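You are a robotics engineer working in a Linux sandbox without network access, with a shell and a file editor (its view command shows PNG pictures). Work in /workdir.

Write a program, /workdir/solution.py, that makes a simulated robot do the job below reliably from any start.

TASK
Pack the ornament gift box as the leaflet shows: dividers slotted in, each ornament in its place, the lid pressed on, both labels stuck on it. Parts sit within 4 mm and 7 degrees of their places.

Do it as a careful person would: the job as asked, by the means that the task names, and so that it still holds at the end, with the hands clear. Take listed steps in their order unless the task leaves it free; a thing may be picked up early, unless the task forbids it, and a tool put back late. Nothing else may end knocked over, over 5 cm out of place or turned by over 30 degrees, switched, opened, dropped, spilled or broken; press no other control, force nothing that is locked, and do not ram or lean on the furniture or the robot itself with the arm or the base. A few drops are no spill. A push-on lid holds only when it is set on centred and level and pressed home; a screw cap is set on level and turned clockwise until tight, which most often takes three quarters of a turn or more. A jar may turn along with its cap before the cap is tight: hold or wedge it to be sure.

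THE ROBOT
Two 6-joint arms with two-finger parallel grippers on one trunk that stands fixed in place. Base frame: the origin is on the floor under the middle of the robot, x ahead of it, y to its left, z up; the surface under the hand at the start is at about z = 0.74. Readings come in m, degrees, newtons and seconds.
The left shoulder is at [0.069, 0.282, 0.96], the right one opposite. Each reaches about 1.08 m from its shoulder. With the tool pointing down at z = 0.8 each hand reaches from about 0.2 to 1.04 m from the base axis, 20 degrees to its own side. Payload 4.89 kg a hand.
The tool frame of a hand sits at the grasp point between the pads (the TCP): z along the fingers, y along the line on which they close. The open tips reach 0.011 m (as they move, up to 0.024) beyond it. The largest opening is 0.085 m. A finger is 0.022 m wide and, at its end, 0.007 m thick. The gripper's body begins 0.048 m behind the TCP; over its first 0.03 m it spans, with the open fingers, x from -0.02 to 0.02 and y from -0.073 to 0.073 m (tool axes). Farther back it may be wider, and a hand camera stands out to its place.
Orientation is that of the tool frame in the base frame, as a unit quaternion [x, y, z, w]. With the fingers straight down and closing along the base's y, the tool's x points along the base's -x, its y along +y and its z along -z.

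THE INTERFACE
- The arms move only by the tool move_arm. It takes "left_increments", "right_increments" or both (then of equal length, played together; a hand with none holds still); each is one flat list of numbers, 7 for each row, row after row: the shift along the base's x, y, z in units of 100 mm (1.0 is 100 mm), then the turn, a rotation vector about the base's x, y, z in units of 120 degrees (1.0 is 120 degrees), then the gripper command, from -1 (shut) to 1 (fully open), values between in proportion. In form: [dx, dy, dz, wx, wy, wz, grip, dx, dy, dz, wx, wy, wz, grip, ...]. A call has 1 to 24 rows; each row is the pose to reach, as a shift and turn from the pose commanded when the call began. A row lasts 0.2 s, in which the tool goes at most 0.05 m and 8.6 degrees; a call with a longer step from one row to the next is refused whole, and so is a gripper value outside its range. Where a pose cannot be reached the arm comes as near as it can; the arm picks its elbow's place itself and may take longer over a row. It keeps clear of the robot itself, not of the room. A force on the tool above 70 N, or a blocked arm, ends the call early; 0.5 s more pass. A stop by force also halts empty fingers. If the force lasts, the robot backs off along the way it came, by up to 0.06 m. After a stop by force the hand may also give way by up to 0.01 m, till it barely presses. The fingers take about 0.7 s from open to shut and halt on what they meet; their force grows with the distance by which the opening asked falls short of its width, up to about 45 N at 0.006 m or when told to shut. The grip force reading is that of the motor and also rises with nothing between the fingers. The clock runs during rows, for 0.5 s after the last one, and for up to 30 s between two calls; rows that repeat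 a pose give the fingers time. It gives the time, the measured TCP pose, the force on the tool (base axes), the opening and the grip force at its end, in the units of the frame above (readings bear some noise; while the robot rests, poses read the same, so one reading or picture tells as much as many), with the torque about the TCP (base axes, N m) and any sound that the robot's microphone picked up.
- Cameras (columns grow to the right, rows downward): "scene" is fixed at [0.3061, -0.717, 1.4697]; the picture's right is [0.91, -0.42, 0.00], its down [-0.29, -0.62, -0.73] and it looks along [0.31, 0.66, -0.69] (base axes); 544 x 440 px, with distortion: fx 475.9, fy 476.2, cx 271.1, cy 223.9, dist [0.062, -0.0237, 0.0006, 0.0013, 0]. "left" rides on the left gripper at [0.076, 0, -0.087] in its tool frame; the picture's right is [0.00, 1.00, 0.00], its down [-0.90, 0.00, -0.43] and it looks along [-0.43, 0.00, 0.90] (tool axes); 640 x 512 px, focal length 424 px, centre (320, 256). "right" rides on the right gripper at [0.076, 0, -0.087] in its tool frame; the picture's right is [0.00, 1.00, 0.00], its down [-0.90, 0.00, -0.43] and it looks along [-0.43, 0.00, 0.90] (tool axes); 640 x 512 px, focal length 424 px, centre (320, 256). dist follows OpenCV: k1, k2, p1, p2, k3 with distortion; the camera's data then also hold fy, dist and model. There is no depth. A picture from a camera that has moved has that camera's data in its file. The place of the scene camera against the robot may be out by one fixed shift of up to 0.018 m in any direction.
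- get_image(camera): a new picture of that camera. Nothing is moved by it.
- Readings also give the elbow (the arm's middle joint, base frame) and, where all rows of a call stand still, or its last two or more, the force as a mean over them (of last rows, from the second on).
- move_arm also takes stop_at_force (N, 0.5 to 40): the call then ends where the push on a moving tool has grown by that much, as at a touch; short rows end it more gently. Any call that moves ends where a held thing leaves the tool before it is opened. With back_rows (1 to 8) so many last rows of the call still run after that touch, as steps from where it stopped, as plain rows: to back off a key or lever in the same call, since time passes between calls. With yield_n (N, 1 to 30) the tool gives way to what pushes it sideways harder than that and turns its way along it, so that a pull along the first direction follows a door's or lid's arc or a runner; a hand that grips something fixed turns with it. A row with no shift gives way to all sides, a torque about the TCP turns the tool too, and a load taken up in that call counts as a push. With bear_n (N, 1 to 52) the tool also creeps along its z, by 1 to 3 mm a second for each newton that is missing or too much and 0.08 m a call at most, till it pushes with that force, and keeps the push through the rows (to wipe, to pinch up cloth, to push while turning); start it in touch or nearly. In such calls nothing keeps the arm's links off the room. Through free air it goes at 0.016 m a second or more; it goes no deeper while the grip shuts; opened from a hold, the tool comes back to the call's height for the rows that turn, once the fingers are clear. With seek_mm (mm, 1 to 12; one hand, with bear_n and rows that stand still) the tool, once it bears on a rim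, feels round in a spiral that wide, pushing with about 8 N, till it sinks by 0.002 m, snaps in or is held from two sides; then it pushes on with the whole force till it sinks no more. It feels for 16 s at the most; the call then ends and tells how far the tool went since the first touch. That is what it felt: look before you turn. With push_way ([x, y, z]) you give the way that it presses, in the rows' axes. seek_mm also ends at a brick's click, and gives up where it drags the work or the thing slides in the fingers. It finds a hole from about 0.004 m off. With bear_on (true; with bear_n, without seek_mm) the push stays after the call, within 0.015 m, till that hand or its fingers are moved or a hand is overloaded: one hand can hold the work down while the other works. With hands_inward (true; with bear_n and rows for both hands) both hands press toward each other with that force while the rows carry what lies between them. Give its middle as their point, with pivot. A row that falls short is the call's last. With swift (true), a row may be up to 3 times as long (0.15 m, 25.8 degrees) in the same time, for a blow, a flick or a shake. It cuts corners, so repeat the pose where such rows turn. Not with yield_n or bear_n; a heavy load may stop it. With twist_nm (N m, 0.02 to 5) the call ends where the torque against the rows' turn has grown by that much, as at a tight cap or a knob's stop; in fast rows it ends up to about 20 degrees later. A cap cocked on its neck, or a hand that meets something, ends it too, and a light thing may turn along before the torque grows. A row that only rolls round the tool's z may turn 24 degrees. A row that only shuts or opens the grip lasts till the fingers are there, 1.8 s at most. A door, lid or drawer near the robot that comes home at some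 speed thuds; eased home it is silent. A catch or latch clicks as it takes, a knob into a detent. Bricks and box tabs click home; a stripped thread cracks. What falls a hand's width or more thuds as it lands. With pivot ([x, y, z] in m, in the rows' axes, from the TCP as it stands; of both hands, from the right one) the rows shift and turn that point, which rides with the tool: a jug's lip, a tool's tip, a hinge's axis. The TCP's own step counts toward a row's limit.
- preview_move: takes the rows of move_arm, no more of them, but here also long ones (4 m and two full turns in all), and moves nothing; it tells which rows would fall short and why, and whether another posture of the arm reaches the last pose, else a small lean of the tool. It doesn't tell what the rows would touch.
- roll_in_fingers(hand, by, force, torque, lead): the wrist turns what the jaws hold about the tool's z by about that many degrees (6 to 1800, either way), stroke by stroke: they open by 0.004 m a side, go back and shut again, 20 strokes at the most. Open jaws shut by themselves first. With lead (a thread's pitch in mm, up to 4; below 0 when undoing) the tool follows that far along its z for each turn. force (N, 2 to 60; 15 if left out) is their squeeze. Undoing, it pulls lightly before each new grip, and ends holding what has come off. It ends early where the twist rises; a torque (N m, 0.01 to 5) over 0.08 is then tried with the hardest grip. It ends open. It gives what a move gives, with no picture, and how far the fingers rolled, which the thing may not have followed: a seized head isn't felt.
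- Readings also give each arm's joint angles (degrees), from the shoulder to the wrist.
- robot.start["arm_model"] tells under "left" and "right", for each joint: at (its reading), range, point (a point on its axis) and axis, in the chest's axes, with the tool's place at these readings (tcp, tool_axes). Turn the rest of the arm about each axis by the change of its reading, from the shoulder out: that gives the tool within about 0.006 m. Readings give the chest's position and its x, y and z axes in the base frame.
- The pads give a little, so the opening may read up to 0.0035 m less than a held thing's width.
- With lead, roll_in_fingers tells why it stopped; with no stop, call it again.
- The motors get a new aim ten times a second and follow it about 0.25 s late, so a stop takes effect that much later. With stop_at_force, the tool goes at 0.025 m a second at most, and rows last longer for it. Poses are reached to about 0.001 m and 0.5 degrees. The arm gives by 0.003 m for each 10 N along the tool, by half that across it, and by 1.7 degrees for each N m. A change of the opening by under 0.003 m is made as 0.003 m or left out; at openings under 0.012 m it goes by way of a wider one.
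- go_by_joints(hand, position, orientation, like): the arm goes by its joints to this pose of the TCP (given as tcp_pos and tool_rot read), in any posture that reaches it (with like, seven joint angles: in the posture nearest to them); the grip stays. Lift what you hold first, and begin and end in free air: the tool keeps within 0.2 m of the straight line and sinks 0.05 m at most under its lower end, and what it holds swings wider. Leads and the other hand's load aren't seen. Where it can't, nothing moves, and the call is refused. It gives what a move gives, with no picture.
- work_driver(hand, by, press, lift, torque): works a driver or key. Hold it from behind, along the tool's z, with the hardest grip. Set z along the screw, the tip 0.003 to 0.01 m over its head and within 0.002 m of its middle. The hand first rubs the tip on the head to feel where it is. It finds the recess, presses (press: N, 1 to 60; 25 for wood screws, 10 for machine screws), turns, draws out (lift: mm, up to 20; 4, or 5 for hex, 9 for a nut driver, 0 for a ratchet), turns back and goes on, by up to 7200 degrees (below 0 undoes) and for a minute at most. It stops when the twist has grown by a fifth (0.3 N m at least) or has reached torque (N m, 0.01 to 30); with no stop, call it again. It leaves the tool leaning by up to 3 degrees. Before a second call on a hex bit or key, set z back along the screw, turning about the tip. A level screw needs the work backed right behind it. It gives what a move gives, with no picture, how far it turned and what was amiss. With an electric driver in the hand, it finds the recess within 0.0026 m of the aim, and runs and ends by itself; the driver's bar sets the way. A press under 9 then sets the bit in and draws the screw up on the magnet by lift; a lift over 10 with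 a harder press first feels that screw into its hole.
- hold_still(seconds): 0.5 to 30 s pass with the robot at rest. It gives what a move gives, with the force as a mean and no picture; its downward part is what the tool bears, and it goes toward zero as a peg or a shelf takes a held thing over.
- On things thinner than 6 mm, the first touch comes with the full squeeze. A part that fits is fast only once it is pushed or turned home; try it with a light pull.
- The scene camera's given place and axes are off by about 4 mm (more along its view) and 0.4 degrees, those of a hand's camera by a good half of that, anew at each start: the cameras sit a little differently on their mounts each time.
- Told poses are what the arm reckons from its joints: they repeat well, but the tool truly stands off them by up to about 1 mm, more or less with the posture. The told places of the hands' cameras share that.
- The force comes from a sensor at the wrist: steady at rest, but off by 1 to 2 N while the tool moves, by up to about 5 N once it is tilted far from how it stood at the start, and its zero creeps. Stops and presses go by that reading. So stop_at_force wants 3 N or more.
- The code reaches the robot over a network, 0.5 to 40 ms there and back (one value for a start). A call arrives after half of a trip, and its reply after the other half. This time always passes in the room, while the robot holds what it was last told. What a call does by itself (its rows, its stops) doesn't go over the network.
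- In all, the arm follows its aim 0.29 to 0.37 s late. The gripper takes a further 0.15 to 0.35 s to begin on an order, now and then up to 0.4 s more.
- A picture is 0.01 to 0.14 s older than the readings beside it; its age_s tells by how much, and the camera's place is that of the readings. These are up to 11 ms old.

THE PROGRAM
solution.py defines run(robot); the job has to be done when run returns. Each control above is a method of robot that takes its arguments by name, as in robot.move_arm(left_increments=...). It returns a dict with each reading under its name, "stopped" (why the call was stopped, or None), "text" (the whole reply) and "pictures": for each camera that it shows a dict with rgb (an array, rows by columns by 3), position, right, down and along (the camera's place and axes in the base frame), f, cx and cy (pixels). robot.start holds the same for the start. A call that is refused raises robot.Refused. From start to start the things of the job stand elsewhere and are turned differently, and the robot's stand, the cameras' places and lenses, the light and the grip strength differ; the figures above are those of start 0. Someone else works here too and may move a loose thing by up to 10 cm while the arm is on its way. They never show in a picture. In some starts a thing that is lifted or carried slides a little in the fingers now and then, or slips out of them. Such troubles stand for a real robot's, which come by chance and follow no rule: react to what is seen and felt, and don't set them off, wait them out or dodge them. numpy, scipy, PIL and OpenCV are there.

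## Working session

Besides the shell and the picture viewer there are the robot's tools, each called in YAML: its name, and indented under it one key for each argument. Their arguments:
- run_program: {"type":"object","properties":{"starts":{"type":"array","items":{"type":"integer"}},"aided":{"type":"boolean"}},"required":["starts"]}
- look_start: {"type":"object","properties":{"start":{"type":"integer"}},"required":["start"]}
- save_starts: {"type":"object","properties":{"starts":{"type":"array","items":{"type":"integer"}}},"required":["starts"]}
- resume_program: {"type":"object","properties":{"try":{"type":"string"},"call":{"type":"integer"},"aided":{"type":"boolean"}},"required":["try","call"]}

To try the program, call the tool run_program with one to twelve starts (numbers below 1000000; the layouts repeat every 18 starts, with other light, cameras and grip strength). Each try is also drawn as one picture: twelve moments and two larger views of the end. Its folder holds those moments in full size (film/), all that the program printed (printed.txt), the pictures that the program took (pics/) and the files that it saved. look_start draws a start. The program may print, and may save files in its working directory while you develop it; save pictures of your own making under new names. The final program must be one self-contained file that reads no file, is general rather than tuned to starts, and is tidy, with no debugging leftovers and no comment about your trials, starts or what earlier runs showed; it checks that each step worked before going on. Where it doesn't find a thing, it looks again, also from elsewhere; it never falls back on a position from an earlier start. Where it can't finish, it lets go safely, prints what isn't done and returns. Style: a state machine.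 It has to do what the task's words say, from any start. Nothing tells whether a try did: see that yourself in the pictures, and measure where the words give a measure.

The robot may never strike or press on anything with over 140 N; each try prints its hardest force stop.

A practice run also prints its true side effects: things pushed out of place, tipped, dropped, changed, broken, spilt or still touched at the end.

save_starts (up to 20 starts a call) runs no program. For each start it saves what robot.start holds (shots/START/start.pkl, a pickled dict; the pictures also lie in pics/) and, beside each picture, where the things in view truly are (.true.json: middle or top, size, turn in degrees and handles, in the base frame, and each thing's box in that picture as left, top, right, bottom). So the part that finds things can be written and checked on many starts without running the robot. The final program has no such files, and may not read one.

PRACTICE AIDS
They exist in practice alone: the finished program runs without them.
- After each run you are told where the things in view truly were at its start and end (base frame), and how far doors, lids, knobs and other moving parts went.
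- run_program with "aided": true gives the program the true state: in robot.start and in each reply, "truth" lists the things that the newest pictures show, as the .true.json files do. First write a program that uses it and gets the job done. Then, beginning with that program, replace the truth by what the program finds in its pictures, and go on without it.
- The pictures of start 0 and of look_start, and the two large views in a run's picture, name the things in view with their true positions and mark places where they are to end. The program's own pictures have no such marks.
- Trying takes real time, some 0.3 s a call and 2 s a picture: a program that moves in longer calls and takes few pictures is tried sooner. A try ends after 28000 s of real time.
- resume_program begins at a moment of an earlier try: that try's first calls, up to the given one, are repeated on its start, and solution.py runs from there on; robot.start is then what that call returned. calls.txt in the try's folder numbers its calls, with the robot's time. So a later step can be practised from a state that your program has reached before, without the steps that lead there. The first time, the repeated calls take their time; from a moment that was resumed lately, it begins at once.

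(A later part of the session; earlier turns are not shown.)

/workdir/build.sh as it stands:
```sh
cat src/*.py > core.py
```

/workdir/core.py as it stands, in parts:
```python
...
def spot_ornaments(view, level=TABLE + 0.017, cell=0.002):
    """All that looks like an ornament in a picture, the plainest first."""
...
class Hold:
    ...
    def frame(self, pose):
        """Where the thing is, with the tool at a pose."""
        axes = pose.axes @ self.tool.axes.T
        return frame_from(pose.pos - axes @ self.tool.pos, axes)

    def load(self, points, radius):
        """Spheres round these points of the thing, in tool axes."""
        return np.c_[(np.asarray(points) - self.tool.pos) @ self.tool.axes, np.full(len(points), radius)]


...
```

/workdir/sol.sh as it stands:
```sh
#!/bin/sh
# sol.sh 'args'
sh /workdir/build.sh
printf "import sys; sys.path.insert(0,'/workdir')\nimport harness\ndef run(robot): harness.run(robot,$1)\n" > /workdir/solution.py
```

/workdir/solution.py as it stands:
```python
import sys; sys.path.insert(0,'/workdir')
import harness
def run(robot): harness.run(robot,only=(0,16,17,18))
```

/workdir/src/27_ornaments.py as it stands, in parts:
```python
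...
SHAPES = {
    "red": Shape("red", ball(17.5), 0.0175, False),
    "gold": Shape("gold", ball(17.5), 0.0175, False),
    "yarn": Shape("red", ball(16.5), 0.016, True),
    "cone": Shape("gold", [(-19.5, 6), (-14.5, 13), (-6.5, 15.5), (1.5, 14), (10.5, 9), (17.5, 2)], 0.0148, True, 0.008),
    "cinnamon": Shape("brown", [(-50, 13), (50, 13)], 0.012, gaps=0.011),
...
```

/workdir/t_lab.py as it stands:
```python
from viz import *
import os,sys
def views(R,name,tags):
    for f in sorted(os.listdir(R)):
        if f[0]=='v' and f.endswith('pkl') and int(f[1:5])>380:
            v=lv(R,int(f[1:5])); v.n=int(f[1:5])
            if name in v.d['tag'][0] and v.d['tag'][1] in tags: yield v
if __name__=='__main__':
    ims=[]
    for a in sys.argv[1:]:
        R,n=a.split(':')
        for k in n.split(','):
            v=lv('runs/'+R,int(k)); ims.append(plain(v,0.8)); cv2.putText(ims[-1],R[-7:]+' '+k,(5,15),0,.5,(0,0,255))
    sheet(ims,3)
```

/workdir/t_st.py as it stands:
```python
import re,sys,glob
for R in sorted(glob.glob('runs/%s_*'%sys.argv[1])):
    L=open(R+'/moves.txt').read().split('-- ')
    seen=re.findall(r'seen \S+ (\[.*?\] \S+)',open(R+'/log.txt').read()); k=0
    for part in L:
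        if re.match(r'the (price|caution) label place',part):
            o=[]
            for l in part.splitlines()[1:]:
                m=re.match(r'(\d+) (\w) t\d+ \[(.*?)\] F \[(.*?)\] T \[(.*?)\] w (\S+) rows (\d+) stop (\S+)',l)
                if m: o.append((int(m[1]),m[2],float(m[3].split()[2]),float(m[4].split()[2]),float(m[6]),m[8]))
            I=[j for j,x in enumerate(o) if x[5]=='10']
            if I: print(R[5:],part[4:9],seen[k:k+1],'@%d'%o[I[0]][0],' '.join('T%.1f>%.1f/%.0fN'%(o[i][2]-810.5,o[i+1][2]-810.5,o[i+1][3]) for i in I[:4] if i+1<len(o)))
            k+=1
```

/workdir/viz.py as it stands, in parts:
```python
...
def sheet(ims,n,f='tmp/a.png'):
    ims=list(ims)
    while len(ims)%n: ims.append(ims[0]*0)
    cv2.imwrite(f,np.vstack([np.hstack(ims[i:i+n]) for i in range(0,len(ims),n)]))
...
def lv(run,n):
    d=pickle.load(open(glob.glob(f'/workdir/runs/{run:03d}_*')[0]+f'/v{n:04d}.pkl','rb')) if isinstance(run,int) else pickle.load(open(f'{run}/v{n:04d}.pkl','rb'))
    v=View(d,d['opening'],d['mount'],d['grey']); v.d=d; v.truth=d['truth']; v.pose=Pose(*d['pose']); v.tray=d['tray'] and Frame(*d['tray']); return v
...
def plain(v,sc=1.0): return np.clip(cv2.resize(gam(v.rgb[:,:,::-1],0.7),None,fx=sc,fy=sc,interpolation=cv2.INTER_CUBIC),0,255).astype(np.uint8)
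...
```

run_program:
  starts: [24,31,32,3,2,15,16,33]
  aided: true

```text
start 24: the program ran to its end; ended at 383 s after 182 calls; force stops 0; side effects: none; picture: runs/069_start24/film.png
truly, at the start (base frame, m): large kraft tray middle [0.63, -0.041, 0.762], turned -10.0 degrees; long divider middle [0.838, -0.016, 0.764], turned -90.0 degrees; short divider middle [0.872, -0.016, 0.764], turned -90.0 degrees; short divider middle [0.906, -0.016, 0.764], turned -90.0 degrees; red bauble middle [0.571, 0.378, 0.76], turned 68.0 degrees; red bauble middle [0.657, 0.098, 0.76], turned 83.0 degrees; gold bauble middle [0.706, 0.23, 0.764], turned -105.0 degrees; gold bauble middle [0.502, 0.184, 0.76], turned -94.0 degrees; red yarn ball middle [0.761, 0.09, 0.756], turned -51.0 degrees; red yarn ball middle [0.559, 0.272, 0.756], turned -1.0 degrees; gilded pine cone middle [0.773, 0.32, 0.759], turned 180.0 degrees; gilded pine cone middle [0.773, 0.2, 0.759], turned 0.0 degrees; berry sprig middle [0.858, 0.456, 0.754], turned -62.0 degrees; cinnamon bundle middle [0.842, 0.33, 0.756], turned -92.0 degrees; berry sprig middle [0.828, 0.198, 0.758], turned 0.0 degrees; cinnamon bundle middle [0.993, 0.295, 0.752], turned 132.0 degrees
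truly, at the end (base frame, m): large kraft tray middle [0.63, -0.04, 0.762], turned -10.0 degrees; long divider middle [0.838, -0.016, 0.764], turned -90.0 degrees; short divider middle [0.872, -0.016, 0.764], turned -90.0 degrees; short divider middle [0.906, -0.016, 0.764], turned -90.0 degrees; red bauble middle [0.571, 0.378, 0.76], turned 68.0 degrees; red bauble middle [0.657, 0.098, 0.76], turned 83.0 degrees; gold bauble middle [0.706, 0.23, 0.764], turned -105.0 degrees; gold bauble middle [0.502, 0.184, 0.76], turned -94.0 degrees; red yarn ball middle [0.761, 0.09, 0.756], turned -51.0 degrees; red yarn ball middle [0.559, 0.272, 0.756], turned -1.0 degrees; gilded pine cone middle [0.773, 0.32, 0.759], turned 180.0 degrees; gilded pine cone middle [0.773, 0.2, 0.759], turned 0.0 degrees; berry sprig middle [0.858, 0.456, 0.754], turned -62.0 degrees; cinnamon bundle middle [0.842, 0.33, 0.756], turned -92.0 degrees; berry sprig middle [0.828, 0.198, 0.758], turned 0.0 degrees; cinnamon bundle middle [0.993, 0.295, 0.752], turned 132.0 degrees
Not done: the price label (it seems to be 10 mm and 0 degrees off its place)
calls 182 pics 32 t 382.9

start 31: the program ran to its end; ended at 367 s after 184 calls; force stops 0; side effects: none; picture: runs/069_start31/film.png
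truly, at the start (base frame, m): large kraft tray middle [0.621, 0.005, 0.762], turned 77.0 degrees; long divider middle [0.78, 0.03, 0.764], turned -106.0 degrees; short divider middle [0.813, 0.02, 0.764], turned -106.0 degrees; short divider middle [0.846, 0.011, 0.764], turned -106.0 degrees; red bauble middle [0.659, 0.482, 0.764], turned 12.0 degrees; red bauble middle [0.482, 0.218, 0.76], turned -92.0 degrees; gold bauble middle [0.718, 0.179, 0.76], turned -129.0 degrees; gold bauble middle [0.736, 0.472, 0.764], turned -173.0 degrees; red yarn ball middle [0.573, 0.517, 0.756], turned 41.0 degrees; red yarn ball middle [0.635, 0.344, 0.76], turned -179.0 degrees; gilded pine cone middle [0.773, 0.42, 0.759], turned 180.0 degrees; gilded pine cone middle [0.773, 0.3, 0.759], turned 0.0 degrees; berry sprig middle [0.615, 0.176, 0.754], turned 77.0 degrees; cinnamon bundle middle [0.953, 0.466, 0.754], turned -21.0 degrees; berry sprig middle [0.869, 0.265, 0.758], turned 57.0 degrees; cinnamon bundle middle [0.982, 0.365, 0.752], turned -119.0 degrees
truly, at the end (base frame, m): large kraft tray middle [0.621, 0.006, 0.762], turned 77.0 degrees; long divider middle [0.78, 0.03, 0.764], turned -106.0 degrees; short divider middle [0.813, 0.02, 0.764], turned -106.0 degrees; short divider middle [0.846, 0.011, 0.764], turned -106.0 degrees; red bauble middle [0.659, 0.482, 0.764], turned 12.0 degrees; red bauble middle [0.482, 0.218, 0.76], turned -92.0 degrees; gold bauble middle [0.718, 0.179, 0.76], turned -129.0 degrees; gold bauble middle [0.736, 0.472, 0.764], turned -173.0 degrees; red yarn ball middle [0.573, 0.517, 0.756], turned 41.0 degrees; red yarn ball middle [0.635, 0.344, 0.76], turned -179.0 degrees; gilded pine cone middle [0.773, 0.42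, 0.759], turned 180.0 degrees; gilded pine cone middle [0.773, 0.3, 0.759], turned 0.0 degrees; berry sprig middle [0.615, 0.176, 0.754], turned 77.0 degrees; cinnamon bundle middle [0.953, 0.466, 0.754], turned -21.0 degrees; berry sprig middle [0.869, 0.265, 0.758], turned 57.0 degrees; cinnamon bundle middle [0.982, 0.365, 0.752], turned -119.0 degrees
The box is packed.
calls 184 pics 32 t 366.5

start 32: the program ran to its end; ended at 391 s after 188 calls; force stops 0; side effects: none; picture: runs/069_start32/film.png
truly, at the start (base frame, m): large kraft tray middle [0.606, -0.061, 0.762], turned 110.0 degrees; long divider middle [0.848, -0.025, 0.764], turned -90.0 degrees; short divider middle [0.882, -0.025, 0.764], turned -90.0 degrees; short divider middle [0.916, -0.025, 0.764], turned -90.0 degrees; red bauble middle [0.422, 0.11, 0.76], turned -156.0 degrees; red bauble middle [0.691, 0.168, 0.764], turned 8.0 degrees; gold bauble middle [0.886, 0.089, 0.76], turned -74.0 degrees; gold bauble middle [0.641, 0.144, 0.764], turned -85.0 degrees; red yarn ball middle [0.638, 0.444, 0.756], turned 102.0 degrees; red yarn ball middle [0.53, 0.136, 0.756], turned -120.0 degrees; gilded pine cone middle [0.775, 0.319, 0.759], turned -178.0 degrees; gilded pine cone middle [0.779, 0.199, 0.759], turned 2.0 degrees; berry sprig middle [0.501, 0.316, 0.754], turned -98.0 degrees; cinnamon bundle middle [0.932, 0.36, 0.755], turned -24.0 degrees; berry sprig middle [0.793, 0.1, 0.757], turned 23.0 degrees; cinnamon bundle middle [0.892, 0.223, 0.756], turned -92.0 degrees
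truly, at the end (base frame, m): large kraft tray middle [0.606, -0.061, 0.762], turned 111.0 degrees; long divider middle [0.848, -0.025, 0.764], turned -90.0 degrees; short divider middle [0.882, -0.025, 0.764], turned -90.0 degrees; short divider middle [0.916, -0.025, 0.764], turned -90.0 degrees; red bauble middle [0.691, 0.168, 0.764], turned 8.0 degrees; gold bauble middle [0.886, 0.089, 0.76], turned -74.0 degrees; gold bauble middle [0.641, 0.144, 0.764], turned -85.0 degrees; red yarn ball middle [0.638, 0.444, 0.756], turned 102.0 degrees; red yarn ball middle [0.53, 0.136, 0.756], turned -120.0 degrees; gilded pine cone middle [0.775, 0.319, 0.759], turned -178.0 degrees; gilded pine cone middle [0.779, 0.199, 0.759], turned 2.0 degrees; berry sprig middle [0.501, 0.316, 0.754], turned -98.0 degrees; cinnamon bundle middle [0.932, 0.36, 0.755], turned -24.0 degrees; berry sprig middle [0.793, 0.1, 0.757], turned 23.0 degrees; cinnamon bundle middle [0.892, 0.223, 0.756], turned -92.0 degrees; striped price label middle [0.679, -0.107, 0.786], turned 111.0 degrees
The box is packed.
calls 188 pics 36 t 391.3

start 3: the program ran to its end; ended at 365 s after 184 calls; force stops 0; side effects: none; picture: runs/069_start3/film.png
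truly, at the start (base frame, m): large kraft tray middle [0.437, -0.062, 0.762], turned 95.0 degrees; long divider middle [0.659, -0.07, 0.764], turned -90.0 degrees; short divider middle [0.693, -0.07, 0.764], turned -90.0 degrees; short divider middle [0.727, -0.07, 0.764], turned -90.0 degrees; red bauble middle [0.377, 0.151, 0.76], turned 170.0 degrees; red bauble middle [0.598, 0.032, 0.76], turned -106.0 degrees; gold bauble middle [0.73, 0.046, 0.76], turned -179.0 degrees; gold bauble middle [0.74, 0.16, 0.764], turned 3.0 degrees; red yarn ball middle [0.427, 0.336, 0.756], turned -38.0 degrees; red yarn ball middle [0.718, 0.253, 0.76], turned -147.0 degrees; gilded pine cone middle [0.623, 0.32, 0.759], turned 180.0 degrees; gilded pine cone middle [0.623, 0.2, 0.759], turned 0.0 degrees; berry sprig middle [0.654, 0.407, 0.757], turned -150.0 degrees; cinnamon bundle middle [0.79, 0.402, 0.754], turned 58.0 degrees; berry sprig middle [0.524, 0.389, 0.758], turned -22.0 degrees; cinnamon bundle middle [0.876, 0.25, 0.752], turned -34.0 degrees
truly, at the end (base frame, m): large kraft tray middle [0.438, -0.062, 0.762], turned 95.0 degrees; long divider middle [0.659, -0.07, 0.764], turned -90.0 degrees; short divider middle [0.693, -0.07, 0.764], turned -90.0 degrees; short divider middle [0.727, -0.07, 0.764], turned -90.0 degrees; red bauble middle [0.377, 0.151, 0.76], turned 170.0 degrees; red bauble middle [0.598, 0.032, 0.76], turned -106.0 degrees; gold bauble middle [0.73, 0.046, 0.76], turned -179.0 degrees; gold bauble middle [0.74, 0.16, 0.764], turned 3.0 degrees; red yarn ball middle [0.427, 0.336, 0.756], turned -38.0 degrees; red yarn ball middle [0.718, 0.253, 0.76], turned -147.0 degrees; gilded pine cone middle [0.623, 0.32, 0.759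], turned 180.0 degrees; gilded pine cone middle [0.623, 0.2, 0.759], turned 0.0 degrees; berry sprig middle [0.654, 0.407, 0.757], turned -150.0 degrees; cinnamon bundle middle [0.79, 0.402, 0.754], turned 58.0 degrees; berry sprig middle [0.524, 0.389, 0.758], turned -22.0 degrees; cinnamon bundle middle [0.876, 0.25, 0.752], turned -34.0 degrees
Not done: the caution label (it seems to be 10 mm and 0 degrees off its place)
calls 184 pics 33 t 365.4

start 2: the program ran to its end; ended at 371 s after 184 calls; force stops 0; side effects: none; picture: runs/069_start2/film.png
truly, at the start (base frame, m): large kraft tray middle [0.46, 0.019, 0.762], turned 175.0 degrees; long divider middle [0.673, -0.016, 0.764], turned -73.0 degrees; short divider middle [0.705, -0.006, 0.764], turned -73.0 degrees; short divider middle [0.738, 0.003, 0.764], turned -73.0 degrees; red bauble middle [0.395, 0.298, 0.76], turned -24.0 degrees; red bauble middle [0.645, 0.492, 0.756], turned 125.0 degrees; gold bauble middle [0.338, 0.161, 0.76], turned -31.0 degrees; gold bauble middle [0.508, 0.212, 0.764], turned 23.0 degrees; red yarn ball middle [0.727, 0.388, 0.76], turned 85.0 degrees; red yarn ball middle [0.717, 0.463, 0.756], turned 27.0 degrees; gilded pine cone middle [0.623, 0.37, 0.759], turned 180.0 degrees; gilded pine cone middle [0.623, 0.25, 0.759], turned 0.0 degrees; berry sprig middle [0.812, 0.305, 0.754], turned -7.0 degrees; cinnamon bundle middle [0.437, 0.448, 0.752], turned -158.0 degrees; berry sprig middle [0.678, 0.248, 0.758], turned 0.0 degrees; cinnamon bundle middle [0.741, 0.188, 0.756], turned 81.0 degrees
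truly, at the end (base frame, m): large kraft tray middle [0.461, 0.02, 0.762], turned 175.0 degrees; long divider middle [0.673, -0.016, 0.764], turned -73.0 degrees; short divider middle [0.705, -0.006, 0.764], turned -73.0 degrees; short divider middle [0.738, 0.003, 0.764], turned -73.0 degrees; red bauble middle [0.395, 0.298, 0.76], turned -24.0 degrees; red bauble middle [0.645, 0.492, 0.756], turned 125.0 degrees; gold bauble middle [0.338, 0.161, 0.76], turned -31.0 degrees; gold bauble middle [0.508, 0.212, 0.764], turned 23.0 degrees; red yarn ball middle [0.727, 0.388, 0.76], turned 85.0 degrees; red yarn ball middle [0.717, 0.463, 0.756], turned 27.0 degrees; gilded pine cone middle [0.623, 0.37, 0.759], turned 180.0 degrees; gilded pine cone middle [0.623, 0.25, 0.759], turned 0.0 degrees; berry sprig middle [0.812, 0.305, 0.754], turned -7.0 degrees; cinnamon bundle middle [0.437, 0.448, 0.752], turned -158.0 degrees; berry sprig middle [0.678, 0.248, 0.758], turned 0.0 degrees; cinnamon bundle middle [0.741, 0.188, 0.756], turned 81.0 degrees
Not done: the caution label (it seems to be 13 mm and 2 degrees off its place)
calls 184 pics 32 t 371.2

start 15: the program ran to its end; ended at 363 s after 183 calls; force stops 0; side effects: none; picture: runs/069_start15/film.png
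truly, at the start (base frame, m): large kraft tray middle [0.439, -0.077, 0.762], turned -38.0 degrees; long divider middle [0.659, -0.115, 0.764], turned -108.0 degrees; short divider middle [0.691, -0.126, 0.764], turned -108.0 degrees; short divider middle [0.724, -0.136, 0.764], turned -108.0 degrees; red bauble middle [0.832, 0.32, 0.76], turned -126.0 degrees; red bauble middle [0.717, 0.253, 0.764], turned -145.0 degrees; gold bauble middle [0.642, 0.077, 0.76], turned 90.0 degrees; gold bauble middle [0.475, 0.136, 0.764], turned 177.0 degrees; red yarn ball middle [0.422, 0.118, 0.756], turned -95.0 degrees; red yarn ball middle [0.494, 0.358, 0.76], turned -119.0 degrees; gilded pine cone middle [0.623, 0.32, 0.759], turned 180.0 degrees; gilded pine cone middle [0.623, 0.2, 0.759], turned 0.0 degrees; berry sprig middle [0.679, 0.396, 0.757], turned -125.0 degrees; cinnamon bundle middle [0.832, 0.26, 0.752], turned -177.0 degrees; berry sprig middle [0.3, 0.274, 0.754], turned -3.0 degrees; cinnamon bundle middle [0.682, 0.15, 0.756], turned 5.0 degrees
truly, at the end (base frame, m): large kraft tray middle [0.439, -0.076, 0.762], turned -38.0 degrees; long divider middle [0.659, -0.115, 0.764], turned -108.0 degrees; short divider middle [0.691, -0.126, 0.764], turned -108.0 degrees; short divider middle [0.724, -0.136, 0.764], turned -108.0 degrees; red bauble middle [0.832, 0.32, 0.76], turned -126.0 degrees; red bauble middle [0.717, 0.253, 0.764], turned -145.0 degrees; gold bauble middle [0.642, 0.077, 0.76], turned 90.0 degrees; gold bauble middle [0.475, 0.136, 0.764], turned 177.0 degrees; red yarn ball middle [0.422, 0.118, 0.756], turned -95.0 degrees; red yarn ball middle [0.494, 0.358, 0.76], turned -119.0 degrees; gilded pine cone middle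 [0.623, 0.32, 0.759], turned 180.0 degrees; gilded pine cone middle [0.623, 0.2, 0.759], turned 0.0 degrees; berry sprig middle [0.679, 0.396, 0.757], turned -125.0 degrees; cinnamon bundle middle [0.832, 0.26, 0.752], turned -177.0 degrees; berry sprig middle [0.3, 0.274, 0.754], turned -3.0 degrees; cinnamon bundle middle [0.682, 0.15, 0.756], turned 5.0 degrees
Not done: the price label (it seems to be 12 mm and 0 degrees off its place)
calls 183 pics 32 t 362.8

start 16: the program ran to its end; ended at 370 s after 185 calls; force stops 0; side effects: none; picture: runs/069_start16/film.png
truly, at the start (base frame, m): large kraft tray middle [0.394, 0.053, 0.762], turned -7.0 degrees; long divider middle [0.697, 0.093, 0.764], turned -89.0 degrees; short divider middle [0.731, 0.094, 0.764], turned -89.0 degrees; short divider middle [0.765, 0.095, 0.764], turned -89.0 degrees; red bauble middle [0.53, 0.471, 0.764], turned 17.0 degrees; red bauble middle [0.605, 0.204, 0.76], turned -4.0 degrees; gold bauble middle [0.622, 0.507, 0.76], turned 92.0 degrees; gold bauble middle [0.415, 0.396, 0.76], turned 83.0 degrees; red yarn ball middle [0.377, 0.518, 0.756], turned -66.0 degrees; red yarn ball middle [0.407, 0.261, 0.756], turned -101.0 degrees; gilded pine cone middle [0.628, 0.427, 0.759], turned -179.0 degrees; gilded pine cone middle [0.63, 0.307, 0.759], turned 1.0 degrees; berry sprig middle [0.606, 0.049, 0.754], turned 46.0 degrees; cinnamon bundle middle [0.761, 0.515, 0.755], turned -151.0 degrees; berry sprig middle [0.741, 0.345, 0.758], turned 12.0 degrees; cinnamon bundle middle [0.879, 0.399, 0.752], turned -89.0 degrees
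truly, at the end (base frame, m): large kraft tray middle [0.394, 0.055, 0.762], turned -7.0 degrees; red bauble middle [0.605, 0.204, 0.76], turned -4.0 degrees; red yarn ball middle [0.407, 0.261, 0.756], turned -101.0 degrees; berry sprig middle [0.606, 0.049, 0.754], turned 46.0 degrees; striped price label middle [0.456, 0.099, 0.786], turned 172.0 degrees; plain caution label middle [0.331, 0.113, 0.786], turned 173.0 degrees; clear rosette lid middle [0.394, 0.055, 0.781], turned -7.0 degrees; stock card middle [0.621, 0.367, 0.744], turned -89.0 degrees; label dispenser middle [0.517, -0.204, 0.76], turned -81.0 degrees
Not done: the price label (it seems to be 13 mm and 0 degrees off its place)
calls 185 pics 32 t 370.0

start 33: the program ran to its end; ended at 364 s after 182 calls; force stops 0; side effects: none; picture: runs/069_start33/film.png
truly, at the start (base frame, m): large kraft tray middle [0.439, -0.077, 0.762], turned -38.0 degrees; long divider middle [0.659, -0.115, 0.764], turned -108.0 degrees; short divider middle [0.691, -0.126, 0.764], turned -108.0 degrees; short divider middle [0.724, -0.136, 0.764], turned -108.0 degrees; red bauble middle [0.832, 0.32, 0.76], turned -126.0 degrees; red bauble middle [0.717, 0.253, 0.764], turned -145.0 degrees; gold bauble middle [0.642, 0.077, 0.76], turned 90.0 degrees; gold bauble middle [0.475, 0.136, 0.764], turned 177.0 degrees; red yarn ball middle [0.422, 0.118, 0.756], turned -95.0 degrees; red yarn ball middle [0.494, 0.358, 0.76], turned -119.0 degrees; gilded pine cone middle [0.623, 0.32, 0.759], turned 180.0 degrees; gilded pine cone middle [0.623, 0.2, 0.759], turned 0.0 degrees; berry sprig middle [0.679, 0.396, 0.757], turned -125.0 degrees; cinnamon bundle middle [0.832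, 0.26, 0.752], turned -177.0 degrees; cinnamon bundle middle [0.682, 0.15, 0.756], turned 5.0 degrees; striped price label middle [0.535, -0.263, 0.78], turned -37.0 degrees
truly, at the end (base frame, m): large kraft tray middle [0.44, -0.078, 0.762], turned -38.0 degrees; long divider middle [0.659, -0.115, 0.764], turned -108.0 degrees; short divider middle [0.691, -0.126, 0.764], turned -108.0 degrees; short divider middle [0.724, -0.136, 0.764], turned -108.0 degrees; red bauble middle [0.832, 0.32, 0.76], turned -126.0 degrees; gold bauble middle [0.642, 0.077, 0.76], turned 90.0 degrees; gold bauble middle [0.475, 0.136, 0.764], turned 177.0 degrees; red yarn ball middle [0.422, 0.118, 0.756], turned -95.0 degrees; gilded pine cone middle [0.623, 0.2, 0.759], turned 0.0 degrees; berry sprig middle [0.679, 0.396, 0.757], turned -125.0 degrees; cinnamon bundle middle [0.682, 0.15, 0.756], turned 5.0 degrees; striped price label middle [0.514, -0.072, 0.786], turned 142.0 degrees; plain caution label middle [0.417, 0.005, 0.786], turned 142.0 degrees; clear rosette lid middle [0.44, -0.078, 0.781], turned -38.0 degrees; label dispenser middle [0.536, -0.304, 0.76], turned -127.0 degrees; stock card middle [0.615, 0.26, 0.744], turned -90.0 degrees
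Not done: the price label (it seems to be 13 mm and 1 degrees off its place)
calls 182 pics 32 t 364.4
```

```bash
cd /workdir && python3 t_st.py 069
```

```text
069_start15 price ['[11.8  1.1  0. ] 0.0'] @91 T0.1>-0.7/16N T0.5>-0.2/17N T0.7>-0.1/16N T-1.4>-1.9/17N
069_start15 cauti ['[1.8 1.4 0. ] 0.0'] @148 T0.2>-0.7/16N T0.6>-0.2/17N T0.7>-0.2/17N T-1.1>-1.6/18N
069_start16 price ['[13.2  0.1  0. ] -0.5'] @92 T0.7>-0.5/13N T0.7>0.1/16N T0.8>0.2/17N T-1.4>-1.9/16N
069_start16 cauti ['[1.5 1.9 0. ] 0.0'] @150 T-0.2>-0.6/17N T0.6>0.1/18N T0.8>0.2/17N T-1.4>-1.9/17N
069_start2 price ['[1.4 0.7 0. ] 1.2'] @92 T3.3>-0.4/8N T0.9>0.3/17N T1.0>0.9/15N T-1.1>-1.5/16N
069_start2 cauti ['[13.4  0.4  0. ] 1.7'] @149 T-0.1>-0.2/17N T1.0>0.1/16N T1.0>0.6/17N T-1.3>-1.8/17N
069_start24 price ['[10.   0.8  0. ] 0.0'] @90 T-0.5>-1.0/15N T0.4>0.0/15N T0.5>0.0/14N T-1.6>-2.1/15N
069_start24 cauti ['[2. 2. 0.] 0.0'] @147 T0.0>-1.1/12N T0.3>-0.1/16N T0.6>-0.1/16N T-1.7>-2.2/17N
069_start3 price ['[ 0.8 -0.7  0. ] 1.2'] @89 T0.0>-0.4/17N T1.1>0.0/16N T1.4>0.5/17N T-0.8>-2.2/15N
069_start3 cauti ['[10.  -0.1  0. ] 0.0'] @146 T-0.1>-0.4/16N T1.0>0.2/14N T1.2>-0.6/14N T-0.8>-1.5/15N
069_start31 price ['[1.5 2.1 0. ] 0.0'] @90 T0.2>-0.1/15N T1.2>-0.4/15N T0.1>-1.5/14N T-1.0>-1.0/17N
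069_start31 cauti ['[2.1 2.2 0. ] 0.0'] @148 T2.1>0.1/11N T1.0>-0.1/14N T1.2>0.4/15N T-0.2>-1.3/15N
069_start32 price ['[-0.8  0.3  0. ] 0.0'] @97 T-0.2>-0.6/14N T0.8>-0.2/16N T0.6>0.4/16N T-1.2>-1.7/17N
069_start32 cauti ['[1.6 1.2 0. ] 0.0'] @153 T-0.3>-0.5/14N T0.6>-0.1/16N T0.8>0.6/16N T-1.4>-2.2/14N
069_start33 price ['[12.8  1.6  0. ] -1.2'] @90 T0.4>-0.5/15N T1.0>0.0/17N T1.1>0.0/17N T-1.2>-1.7/17N
069_start33 cauti ['[1.3 1.  0. ] 0.0'] @147 T0.2>-0.4/14N T0.7>0.0/18N T1.1>-0.2/17N T-1.0>-1.5/18N
```

```bash
cd /workdir && sh sol.sh "only=(0,16,17,18),film=2"
```

```text
(no output)
```

run_program:
  starts: [15,16]
  aided: true

```text
start 15: the program ran to its end; ended at 205 s after 108 calls; force stops 0; side effects: none; picture: runs/070_start15/film.png
truly, at the start (base frame, m): large kraft tray middle [0.439, -0.077, 0.762], turned -38.0 degrees; long divider middle [0.659, -0.115, 0.764], turned -108.0 degrees; short divider middle [0.691, -0.126, 0.764], turned -108.0 degrees; short divider middle [0.724, -0.136, 0.764], turned -108.0 degrees; red bauble middle [0.832, 0.32, 0.76], turned -126.0 degrees; red bauble middle [0.717, 0.253, 0.764], turned -145.0 degrees; gold bauble middle [0.642, 0.077, 0.76], turned 90.0 degrees; gold bauble middle [0.475, 0.136, 0.764], turned 177.0 degrees; red yarn ball middle [0.422, 0.118, 0.756], turned -95.0 degrees; red yarn ball middle [0.494, 0.358, 0.76], turned -119.0 degrees; gilded pine cone middle [0.623, 0.32, 0.759], turned 180.0 degrees; gilded pine cone middle [0.623, 0.2, 0.759], turned 0.0 degrees; berry sprig middle [0.679, 0.396, 0.757], turned -125.0 degrees; cinnamon bundle middle [0.832, 0.26, 0.752], turned -177.0 degrees; berry sprig middle [0.3, 0.274, 0.754], turned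 -3.0 degrees; cinnamon bundle middle [0.682, 0.15, 0.756], turned 5.0 degrees
truly, at the end (base frame, m): large kraft tray middle [0.439, -0.077, 0.762], turned -38.0 degrees; long divider middle [0.659, -0.115, 0.764], turned -108.0 degrees; short divider middle [0.691, -0.126, 0.764], turned -108.0 degrees; short divider middle [0.724, -0.136, 0.764], turned -108.0 degrees; red bauble middle [0.832, 0.32, 0.76], turned -126.0 degrees; red bauble middle [0.717, 0.253, 0.764], turned -145.0 degrees; gold bauble middle [0.642, 0.077, 0.76], turned 90.0 degrees; gold bauble middle [0.475, 0.136, 0.764], turned 177.0 degrees; red yarn ball middle [0.422, 0.118, 0.756], turned -95.0 degrees; red yarn ball middle [0.494, 0.358, 0.76], turned -119.0 degrees; gilded pine cone middle [0.623, 0.32, 0.759], turned 180.0 degrees; gilded pine cone middle [0.623, 0.2, 0.759], turned 0.0 degrees; berry sprig middle [0.679, 0.396, 0.757], turned -125.0 degrees; cinnamon bundle middle [0.832, 0.26, 0.752], turned -177.0 degrees; berry sprig middle [0.3, 0.274, 0.754], turned -3.0 degrees; cinnamon bundle middle [0.682, 0.15, 0.756], turned 5.0 degrees
Not done: the lid (it was not found); the price label; the caution label
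calls 108 pics 39 t 205.4

start 16: the program ran to its end; ended at 377 s after 248 calls; force stops 0; side effects: none; picture: runs/070_start16/film.png
truly, at the start (base frame, m): large kraft tray middle [0.394, 0.053, 0.762], turned -7.0 degrees; long divider middle [0.697, 0.093, 0.764], turned -89.0 degrees; short divider middle [0.731, 0.094, 0.764], turned -89.0 degrees; short divider middle [0.765, 0.095, 0.764], turned -89.0 degrees; red bauble middle [0.53, 0.471, 0.764], turned 17.0 degrees; red bauble middle [0.605, 0.204, 0.76], turned -4.0 degrees; gold bauble middle [0.622, 0.507, 0.76], turned 92.0 degrees; gold bauble middle [0.415, 0.396, 0.76], turned 83.0 degrees; red yarn ball middle [0.377, 0.518, 0.756], turned -66.0 degrees; red yarn ball middle [0.407, 0.261, 0.756], turned -101.0 degrees; gilded pine cone middle [0.628, 0.427, 0.759], turned -179.0 degrees; gilded pine cone middle [0.63, 0.307, 0.759], turned 1.0 degrees; berry sprig middle [0.606, 0.049, 0.754], turned 46.0 degrees; cinnamon bundle middle [0.761, 0.515, 0.755], turned -151.0 degrees; berry sprig middle [0.741, 0.345, 0.758], turned 12.0 degrees; cinnamon bundle middle [0.879, 0.399, 0.752], turned -89.0 degrees
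truly, at the end (base frame, m): large kraft tray middle [0.394, 0.054, 0.762], turned -7.0 degrees; red bauble middle [0.605, 0.204, 0.76], turned -4.0 degrees; red yarn ball middle [0.407, 0.261, 0.756], turned -101.0 degrees; berry sprig middle [0.606, 0.049, 0.754], turned 46.0 degrees; striped price label middle [0.469, 0.097, 0.786], turned 173.0 degrees; plain caution label middle [0.333, 0.113, 0.786], turned 173.0 degrees; clear rosette lid middle [0.394, 0.054, 0.781], turned -7.0 degrees; stock card middle [0.621, 0.367, 0.744], turned -89.0 degrees; label dispenser middle [0.515, -0.204, 0.76], turned -81.0 degrees
The box is packed.
calls 248 pics 94 t 376.9
```

```bash
cd /workdir && cut -c1-150 runs/070_start15/log.txt | head -20; python3 t_st.py 070; ls runs/070_start15/v*pkl | head -30 | tr '\n' ' '; python3 - <<'E'
import sys; sys.path.insert(0,'/workdir')
from t_lab import *
R='runs/070_start15'
fs=[int(f[1:5]) for f in sorted(os.listdir(R)) if f[0]=='v' and f.endswith('pkl')]
vs=[(n,lv(R,n)) for n in fs]
sel=[(n,v) for n,v in vs if v.d['tag'][1] in('check','find') and n>30][:6]
ims=[]
for n,v in sel:
    im=plain(v,.7); cv2.putText(im,'%d %s'%(n,v.d['tag']),(5,15),0,.5,(0,0,255)); ims.append(im)
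    print(n,[(t.kind,t.frame.pos.round(3),round(t.blur,2)) for t in spot_ornaments(v) if SHAPES[t.kind].colour=='red'],[x['centre'] for x in v.truth or [] if 'lid' in x['name']])
sheet(ims,3)
E
```

```text
#0 looking over the table  @0 t=0
   find>check @17 cpu 19
   check>done @38 cpu 15 [-1.5  1.7  0.   0.1  0.3  0.1] [ 1.6 -0.2  1.7  0.1 -0.  -0. ] lid Frame(pos=array([ 0.8, -0.4,  0.8]), yaw=np.float64(7.695
#16 the lid  @38 t=94
   find>pick @40 cpu 1
   pick>find @42 cpu 0 right lean 0 yaw 98 open 60 w 85.1 
   find>search @51 cpu 1
   search>find @70 cpu 2
   find>search @70 cpu 0
   search>find @89 cpu 2
   find>search @89 cpu 0
   search>find @108 cpu 2
   find>search @108 cpu 0
Not done: the lid (it was not found); the price label; the caution label
calls 108 pics 39 t 205.4
070_start16 price ['[-0.9  0.7  0. ] 0.0'] @96 T-0.4>-0.7/15N T0.5>-0.1/16N T0.9>0.6/16N T-1.3>-1.8/17N
070_start16 cauti ['[-0.2  1.7  0. ] 0.0'] @184 T0.0>-0.6/17N T0.6>-0.1/17N T1.0>0.1/17N T-1.4>-1.9/17N
runs/070_start15/v0004.pkl runs/070_start15/v0007.pkl runs/070_start15/v0009.pkl runs/070_start15/v0012.pkl runs/070_start15/v0014.pkl runs/070_start15/v0016.pkl runs/070_start15/v0019.pkl runs/070_start15/v0021.pkl runs/070_start15/v0024.pkl runs/070_start15/v0026.pkl runs/070_start15/v0029.pkl runs/070_start15/v0031.pkl runs/070_start15/v0034.pkl runs/070_start15/v0036.pkl runs/070_start15/v0038.pkl runs/070_start15/v0040.pkl runs/070_start15/v0042.pkl runs/070_start15/v0045.pkl runs/070_start15/v0047.pkl runs/070_start15/v0049.pkl runs/070_start15/v0051.pkl runs/070_start15/v0057.pkl runs/070_start15/v0060.pkl runs/070_start15/v0062.pkl runs/070_start15/v0065.pkl runs/070_start15/v0067.pkl runs/070_start15/v0069.pkl runs/070_start15/v0076.pkl runs/070_start15/v0079.pkl runs/070_start15/v0081.pkl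 31 [] []
34 [] []
36 [('yarn', array([0.422, 0.119, 0.757]), 0.42)] []
38 [('bow', array([ 0.764, -0.4  ,  0.757]), 0.3)] []
40 [('bow', array([ 0.763, -0.402,  0.757]), 0.31)] []
45 [('yarn', array([0.421, 0.119, 0.757]), 0.3)] []
```

View /workdir/tmp/a.png

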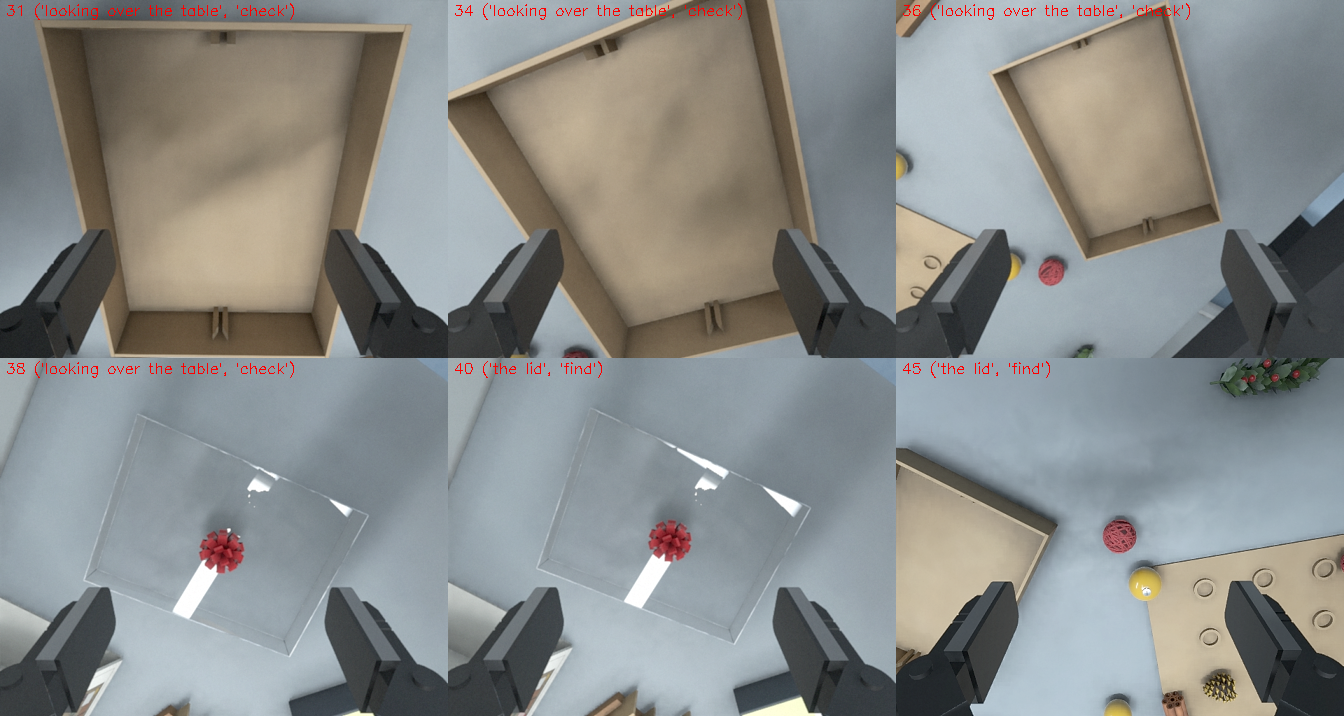

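```bash
cd /workdir && python3 - <<'E'
import sys; sys.path.insert(0,'/workdir')
from t_lab import *
ims=[]
for R,ns in (('runs/070_start15',(42,57,65,76)),('runs/067_start29',(52,54))):
  for n in ns:
    v=lv(R,n); im=plain(v,.7); cv2.putText(im,'%d %s'%(n,v.d['tag']),(5,15),0,.5,(0,0,255)); ims.append(im)
    print(n,[(t.kind,t.frame.pos.round(3),round(t.blur,2)) for t in spot_ornaments(v) if SHAPES[t.kind].colour=='red'],[x['centre'] for x in v.truth or [] if 'lid' in x['name']])
sheet(ims,3)
d=pickle.load(open('runs/070_start15/state16.pkl','rb')); print(d['leaflet'],d['lid'])
E
sed -n '/^SHAPES/,/^def fit_orn/p' src/27_ornaments.py | head -120
```

```text
42 [('red', array([ 0.812, -0.446,  0.757]), 0.18)] []
57 [] []
65 [('yarn', array([ 0.812, -0.462,  0.757]), 0.47)] []
76 [('bow', array([ 0.822, -0.46 ,  0.757]), 0.56)] []
52 [('yarn', array([0.352, 0.173, 0.757]), 1.45), ('red', array([0.412, 0.113, 0.757]), 0.4), ('red', array([ 0.44 , -0.027,  0.757]), 0.34), ('yarn', array([0.532, 0.077, 0.757]), 0.4)] []
54 [('yarn', array([0.531, 0.072, 0.757]), 0.3), ('yarn', array([0.353, 0.172, 0.757]), 1.37), ('red', array([0.531, 0.166, 0.757]), 0.33), ('red', array([0.411, 0.114, 0.757]), 0.33)] []
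Frame(pos=array([ 0.798, -0.015,  0.74 ]), yaw=-0.48271230103528756, pitch=0.0, roll=0.0) Frame(pos=array([ 0.768, -0.407,  0.77 ]), yaw=np.float64(7.69557110049872), pitch=np.float64(0.0), roll=np.float64(0.0))
SHAPES = {
    "red": Shape("red", ball(17.5), 0.0175, False),
    "gold": Shape("gold", ball(17.5), 0.0175, False),
    "yarn": Shape("red", ball(16.5), 0.016, True),
    "cone": Shape("gold", [(-19.5, 6), (-14.5, 13), (-6.5, 15.5), (1.5, 14), (10.5, 9), (17.5, 2)], 0.0148, True, 0.008),
    "cinnamon": Shape("brown", [(-50, 13), (50, 13)], 0.012, gaps=0.011),
    "sprig": Shape("green", [(-48, 5), (-36, 12), (0, 14), (28, 13), (40, 5)], 0.014, gaps=0.007),
    "bow": Shape("red", ball(22.5), 0.04, True, 0.006),
}
BERRIES = MM * np.array([(-19.3, 3.4, 11), (-1.5, 4.2, 11), (5.1, -7.3, 11), (17.8, 3.2, 11), (24.3, 3.5, 11)])
BAUBLES = ("red", "gold")
BALLS = BAUBLES + ("yarn",)


@dataclass(eq=False)
class Thing:
    kind: str
    frame: Frame
    blur: float = 1.0      # the less, the better it was seen

    def extent(self):
        """Points round its outline."""
        half = SHAPES[self.kind].half
        return self.frame.place(corners((-half[0], 0, half[0]), (-half[1], half[1]), (0.0,)))


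def disc(size):
    return cv2.getStructuringElement(cv2.MORPH_ELLIPSE, (int(size) | 1,) * 2)


def solid(view, shape, point):
    """The mask of a shape's colour, with its gaps filled as is right for a thing at that point."""
    mask = view.colours[shape.colour].astype(np.uint8)
    if shape.colour == "brown":
        mask = cv2.morphologyEx(mask, cv2.MORPH_OPEN, disc(0.003 * view.scale(point)))
    return cv2.morphologyEx(mask, cv2.MORPH_CLOSE, disc(max(shape.gaps, 0.002) * view.scale(point)))


def is_rough(view, point):
    """Whether a round thing shows dark gaps all over."""
    offsets = 0.011 * view.scale(point) * np.dstack(np.meshgrid(*[span(1, 0.05)] * 2))
    patch = cv2.GaussianBlur(np.log(view.sample(view.rgb[..., 0], view.project(point) + offsets) + 10), (0, 0), 1)
    return np.median(cv2.morphologyEx(patch, cv2.MORPH_BLACKHAT, disc(9))) > 0.01


def stencil(shape, yaw, cell):
    """A kernel that gives the share of a shape that is coloured, less half that of its surround."""
    offsets = span(shape.half[0] + 0.012, cell)
    local = np.dstack([*np.meshgrid(offsets, offsets, indexing="ij"), np.zeros((len(offsets),) * 2)]) @ spin(yaw)
    places, radii = MM * np.array(sorted(shape.profile)).T
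    inside = np.abs(local[..., 1]) < np.interp(local[..., 0], places, radii, left=-1, right=-1) - MM
    margin, around = (cv2.dilate(inside.astype(np.uint8), disc(2 * w / cell)) > 0 for w in (0.005, 0.01))
    around &= ~margin
    return (inside / inside.sum() - 0.5 * around / around.sum()).astype(np.float32)


def spot_ornaments(view, level=TABLE + 0.017, cell=0.002):
    """All that looks like an ornament in a picture, the plainest first."""
    rows, columns = view.clear.shape
    covered = view.on_level(corners((0, columns), (0, rows), (0,))[:, :2], level)
    low, high = np.maximum(covered.min(0)[:2], (0.15, -0.75)), np.minimum(covered.max(0)[:2], (1.3, 0.8))
    xs, ys = np.arange(low[0], high[0], cell), np.arange(low[1], high[1], cell)
    grid = np.dstack([*np.meshgrid(xs, ys, indexing="ij"), np.full((len(xs), len(ys)), level)])
    pixels = view.project(grid)
    seen, found = view.lookup(view.clear, pixels), []
    for kind, shape in SHAPES.items():
        mask = solid(view, shape, view.on_level(view.centre, level)).astype(np.float32)
        plan = view.sample(mask, pixels) * seen
        yaws = np.arange(0, 180, 7.5) if shape.half[0] > 0.03 else [0.0]
        scores = np.array([cv2.filter2D(plan, -1, stencil(shape, yaw, cell)) for yaw in yaws])
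        best = scores.max(0)
        for i, j in np.argwhere((best > 0.5) & (best == cv2.dilate(best, disc(0.02 / cell)))):
            if shape.rough is None or shape.rough == is_rough(view, grid[i, j]):
                found.append((best[i, j], Thing(kind, Frame(grid[i, j], float(yaws[scores[:, i, j].argmax()])))))
    things = []
    for score, thing in sorted(found, key=lambda f: -f[0]):
        if all((np.abs(t.frame.local(thing.frame.pos)) > SHAPES[t.kind].half + 0.006).any() for t in things):
            thing.blur = length(view.pos - thing.frame.pos) + (not view.sees(thing.extent()).all())
            things.append(thing)
    return things


def depth_outside(mask):
    """For each pixel, how far it lies outside the mask; negative inside."""
    outside, inside = (cv2.distanceTransform(m, cv2.DIST_L2, cv2.DIST_MASK_PRECISE) for m in (1 - mask, mask))
    return cv2.GaussianBlur(np.where(mask > 0, 0.5 - inside, outside - 0.5), (0, 0), 1)


def silhouette(view, points, count=90):
    """Points at even steps along the outline that a convex body shows."""
    pixels = view.project(points)
    ring = cv2.convexHull(pixels.astype(np.float32), returnPoints=False)[:, 0]
    ring = np.r_[ring, ring[0]]
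    run = np.r_[0, np.cumsum(np.linalg.norm(np.diff(pixels[ring], axis=0), axis=1))]
    steps = np.linspace(0, run[-1], count, endpoint=False)
    return np.column_stack([np.interp(steps, run, values) for values in points[ring].T])


def fit_ornament(views, kind, frame, yaw_play=50.0, z_play=1.0):
```

View /workdir/tmp/a.png

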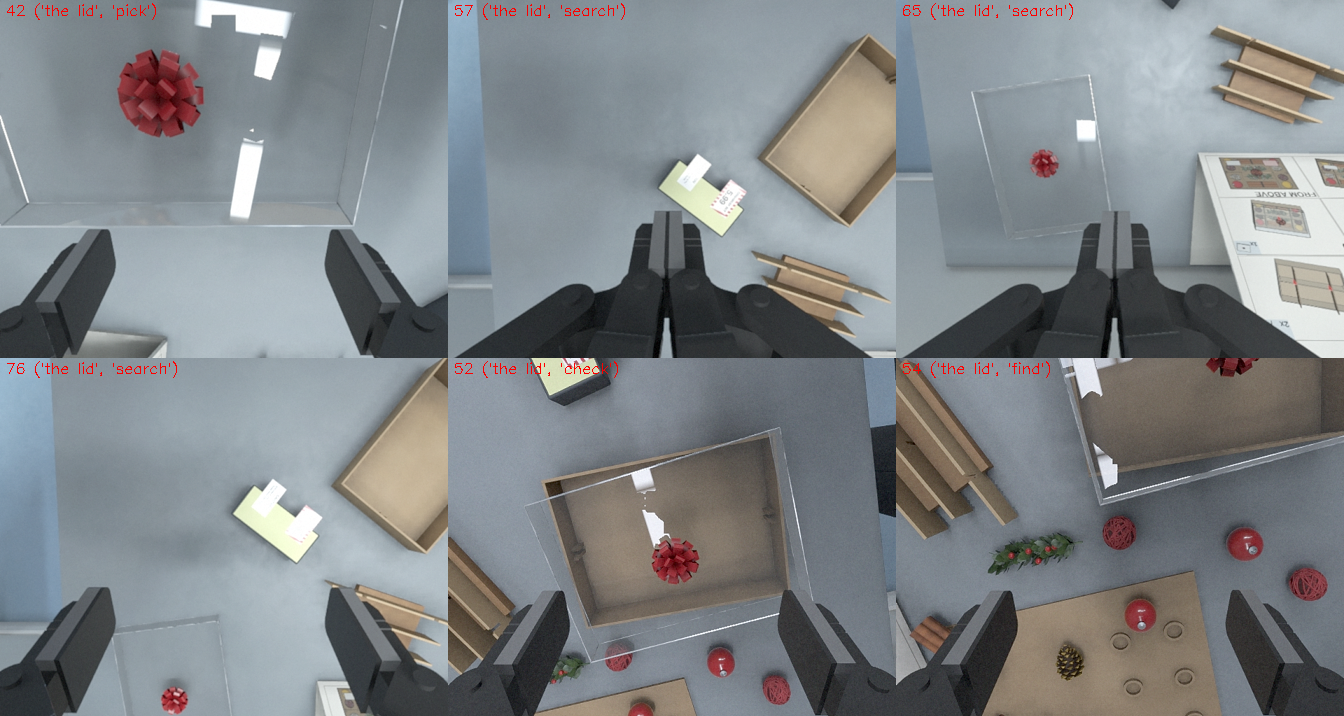

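```bash
cd /workdir; grep "^#17" runs/069_start33/log.txt runs/069_start2/log.txt; sh sol.sh "first=17,restore='/workdir/runs/069_start33/state17.pkl',film=2"
```

```text
runs/069_start33/log.txt:#17 the price label  @64 t=138
runs/069_start2/log.txt:#17 the price label  @66 t=140
```

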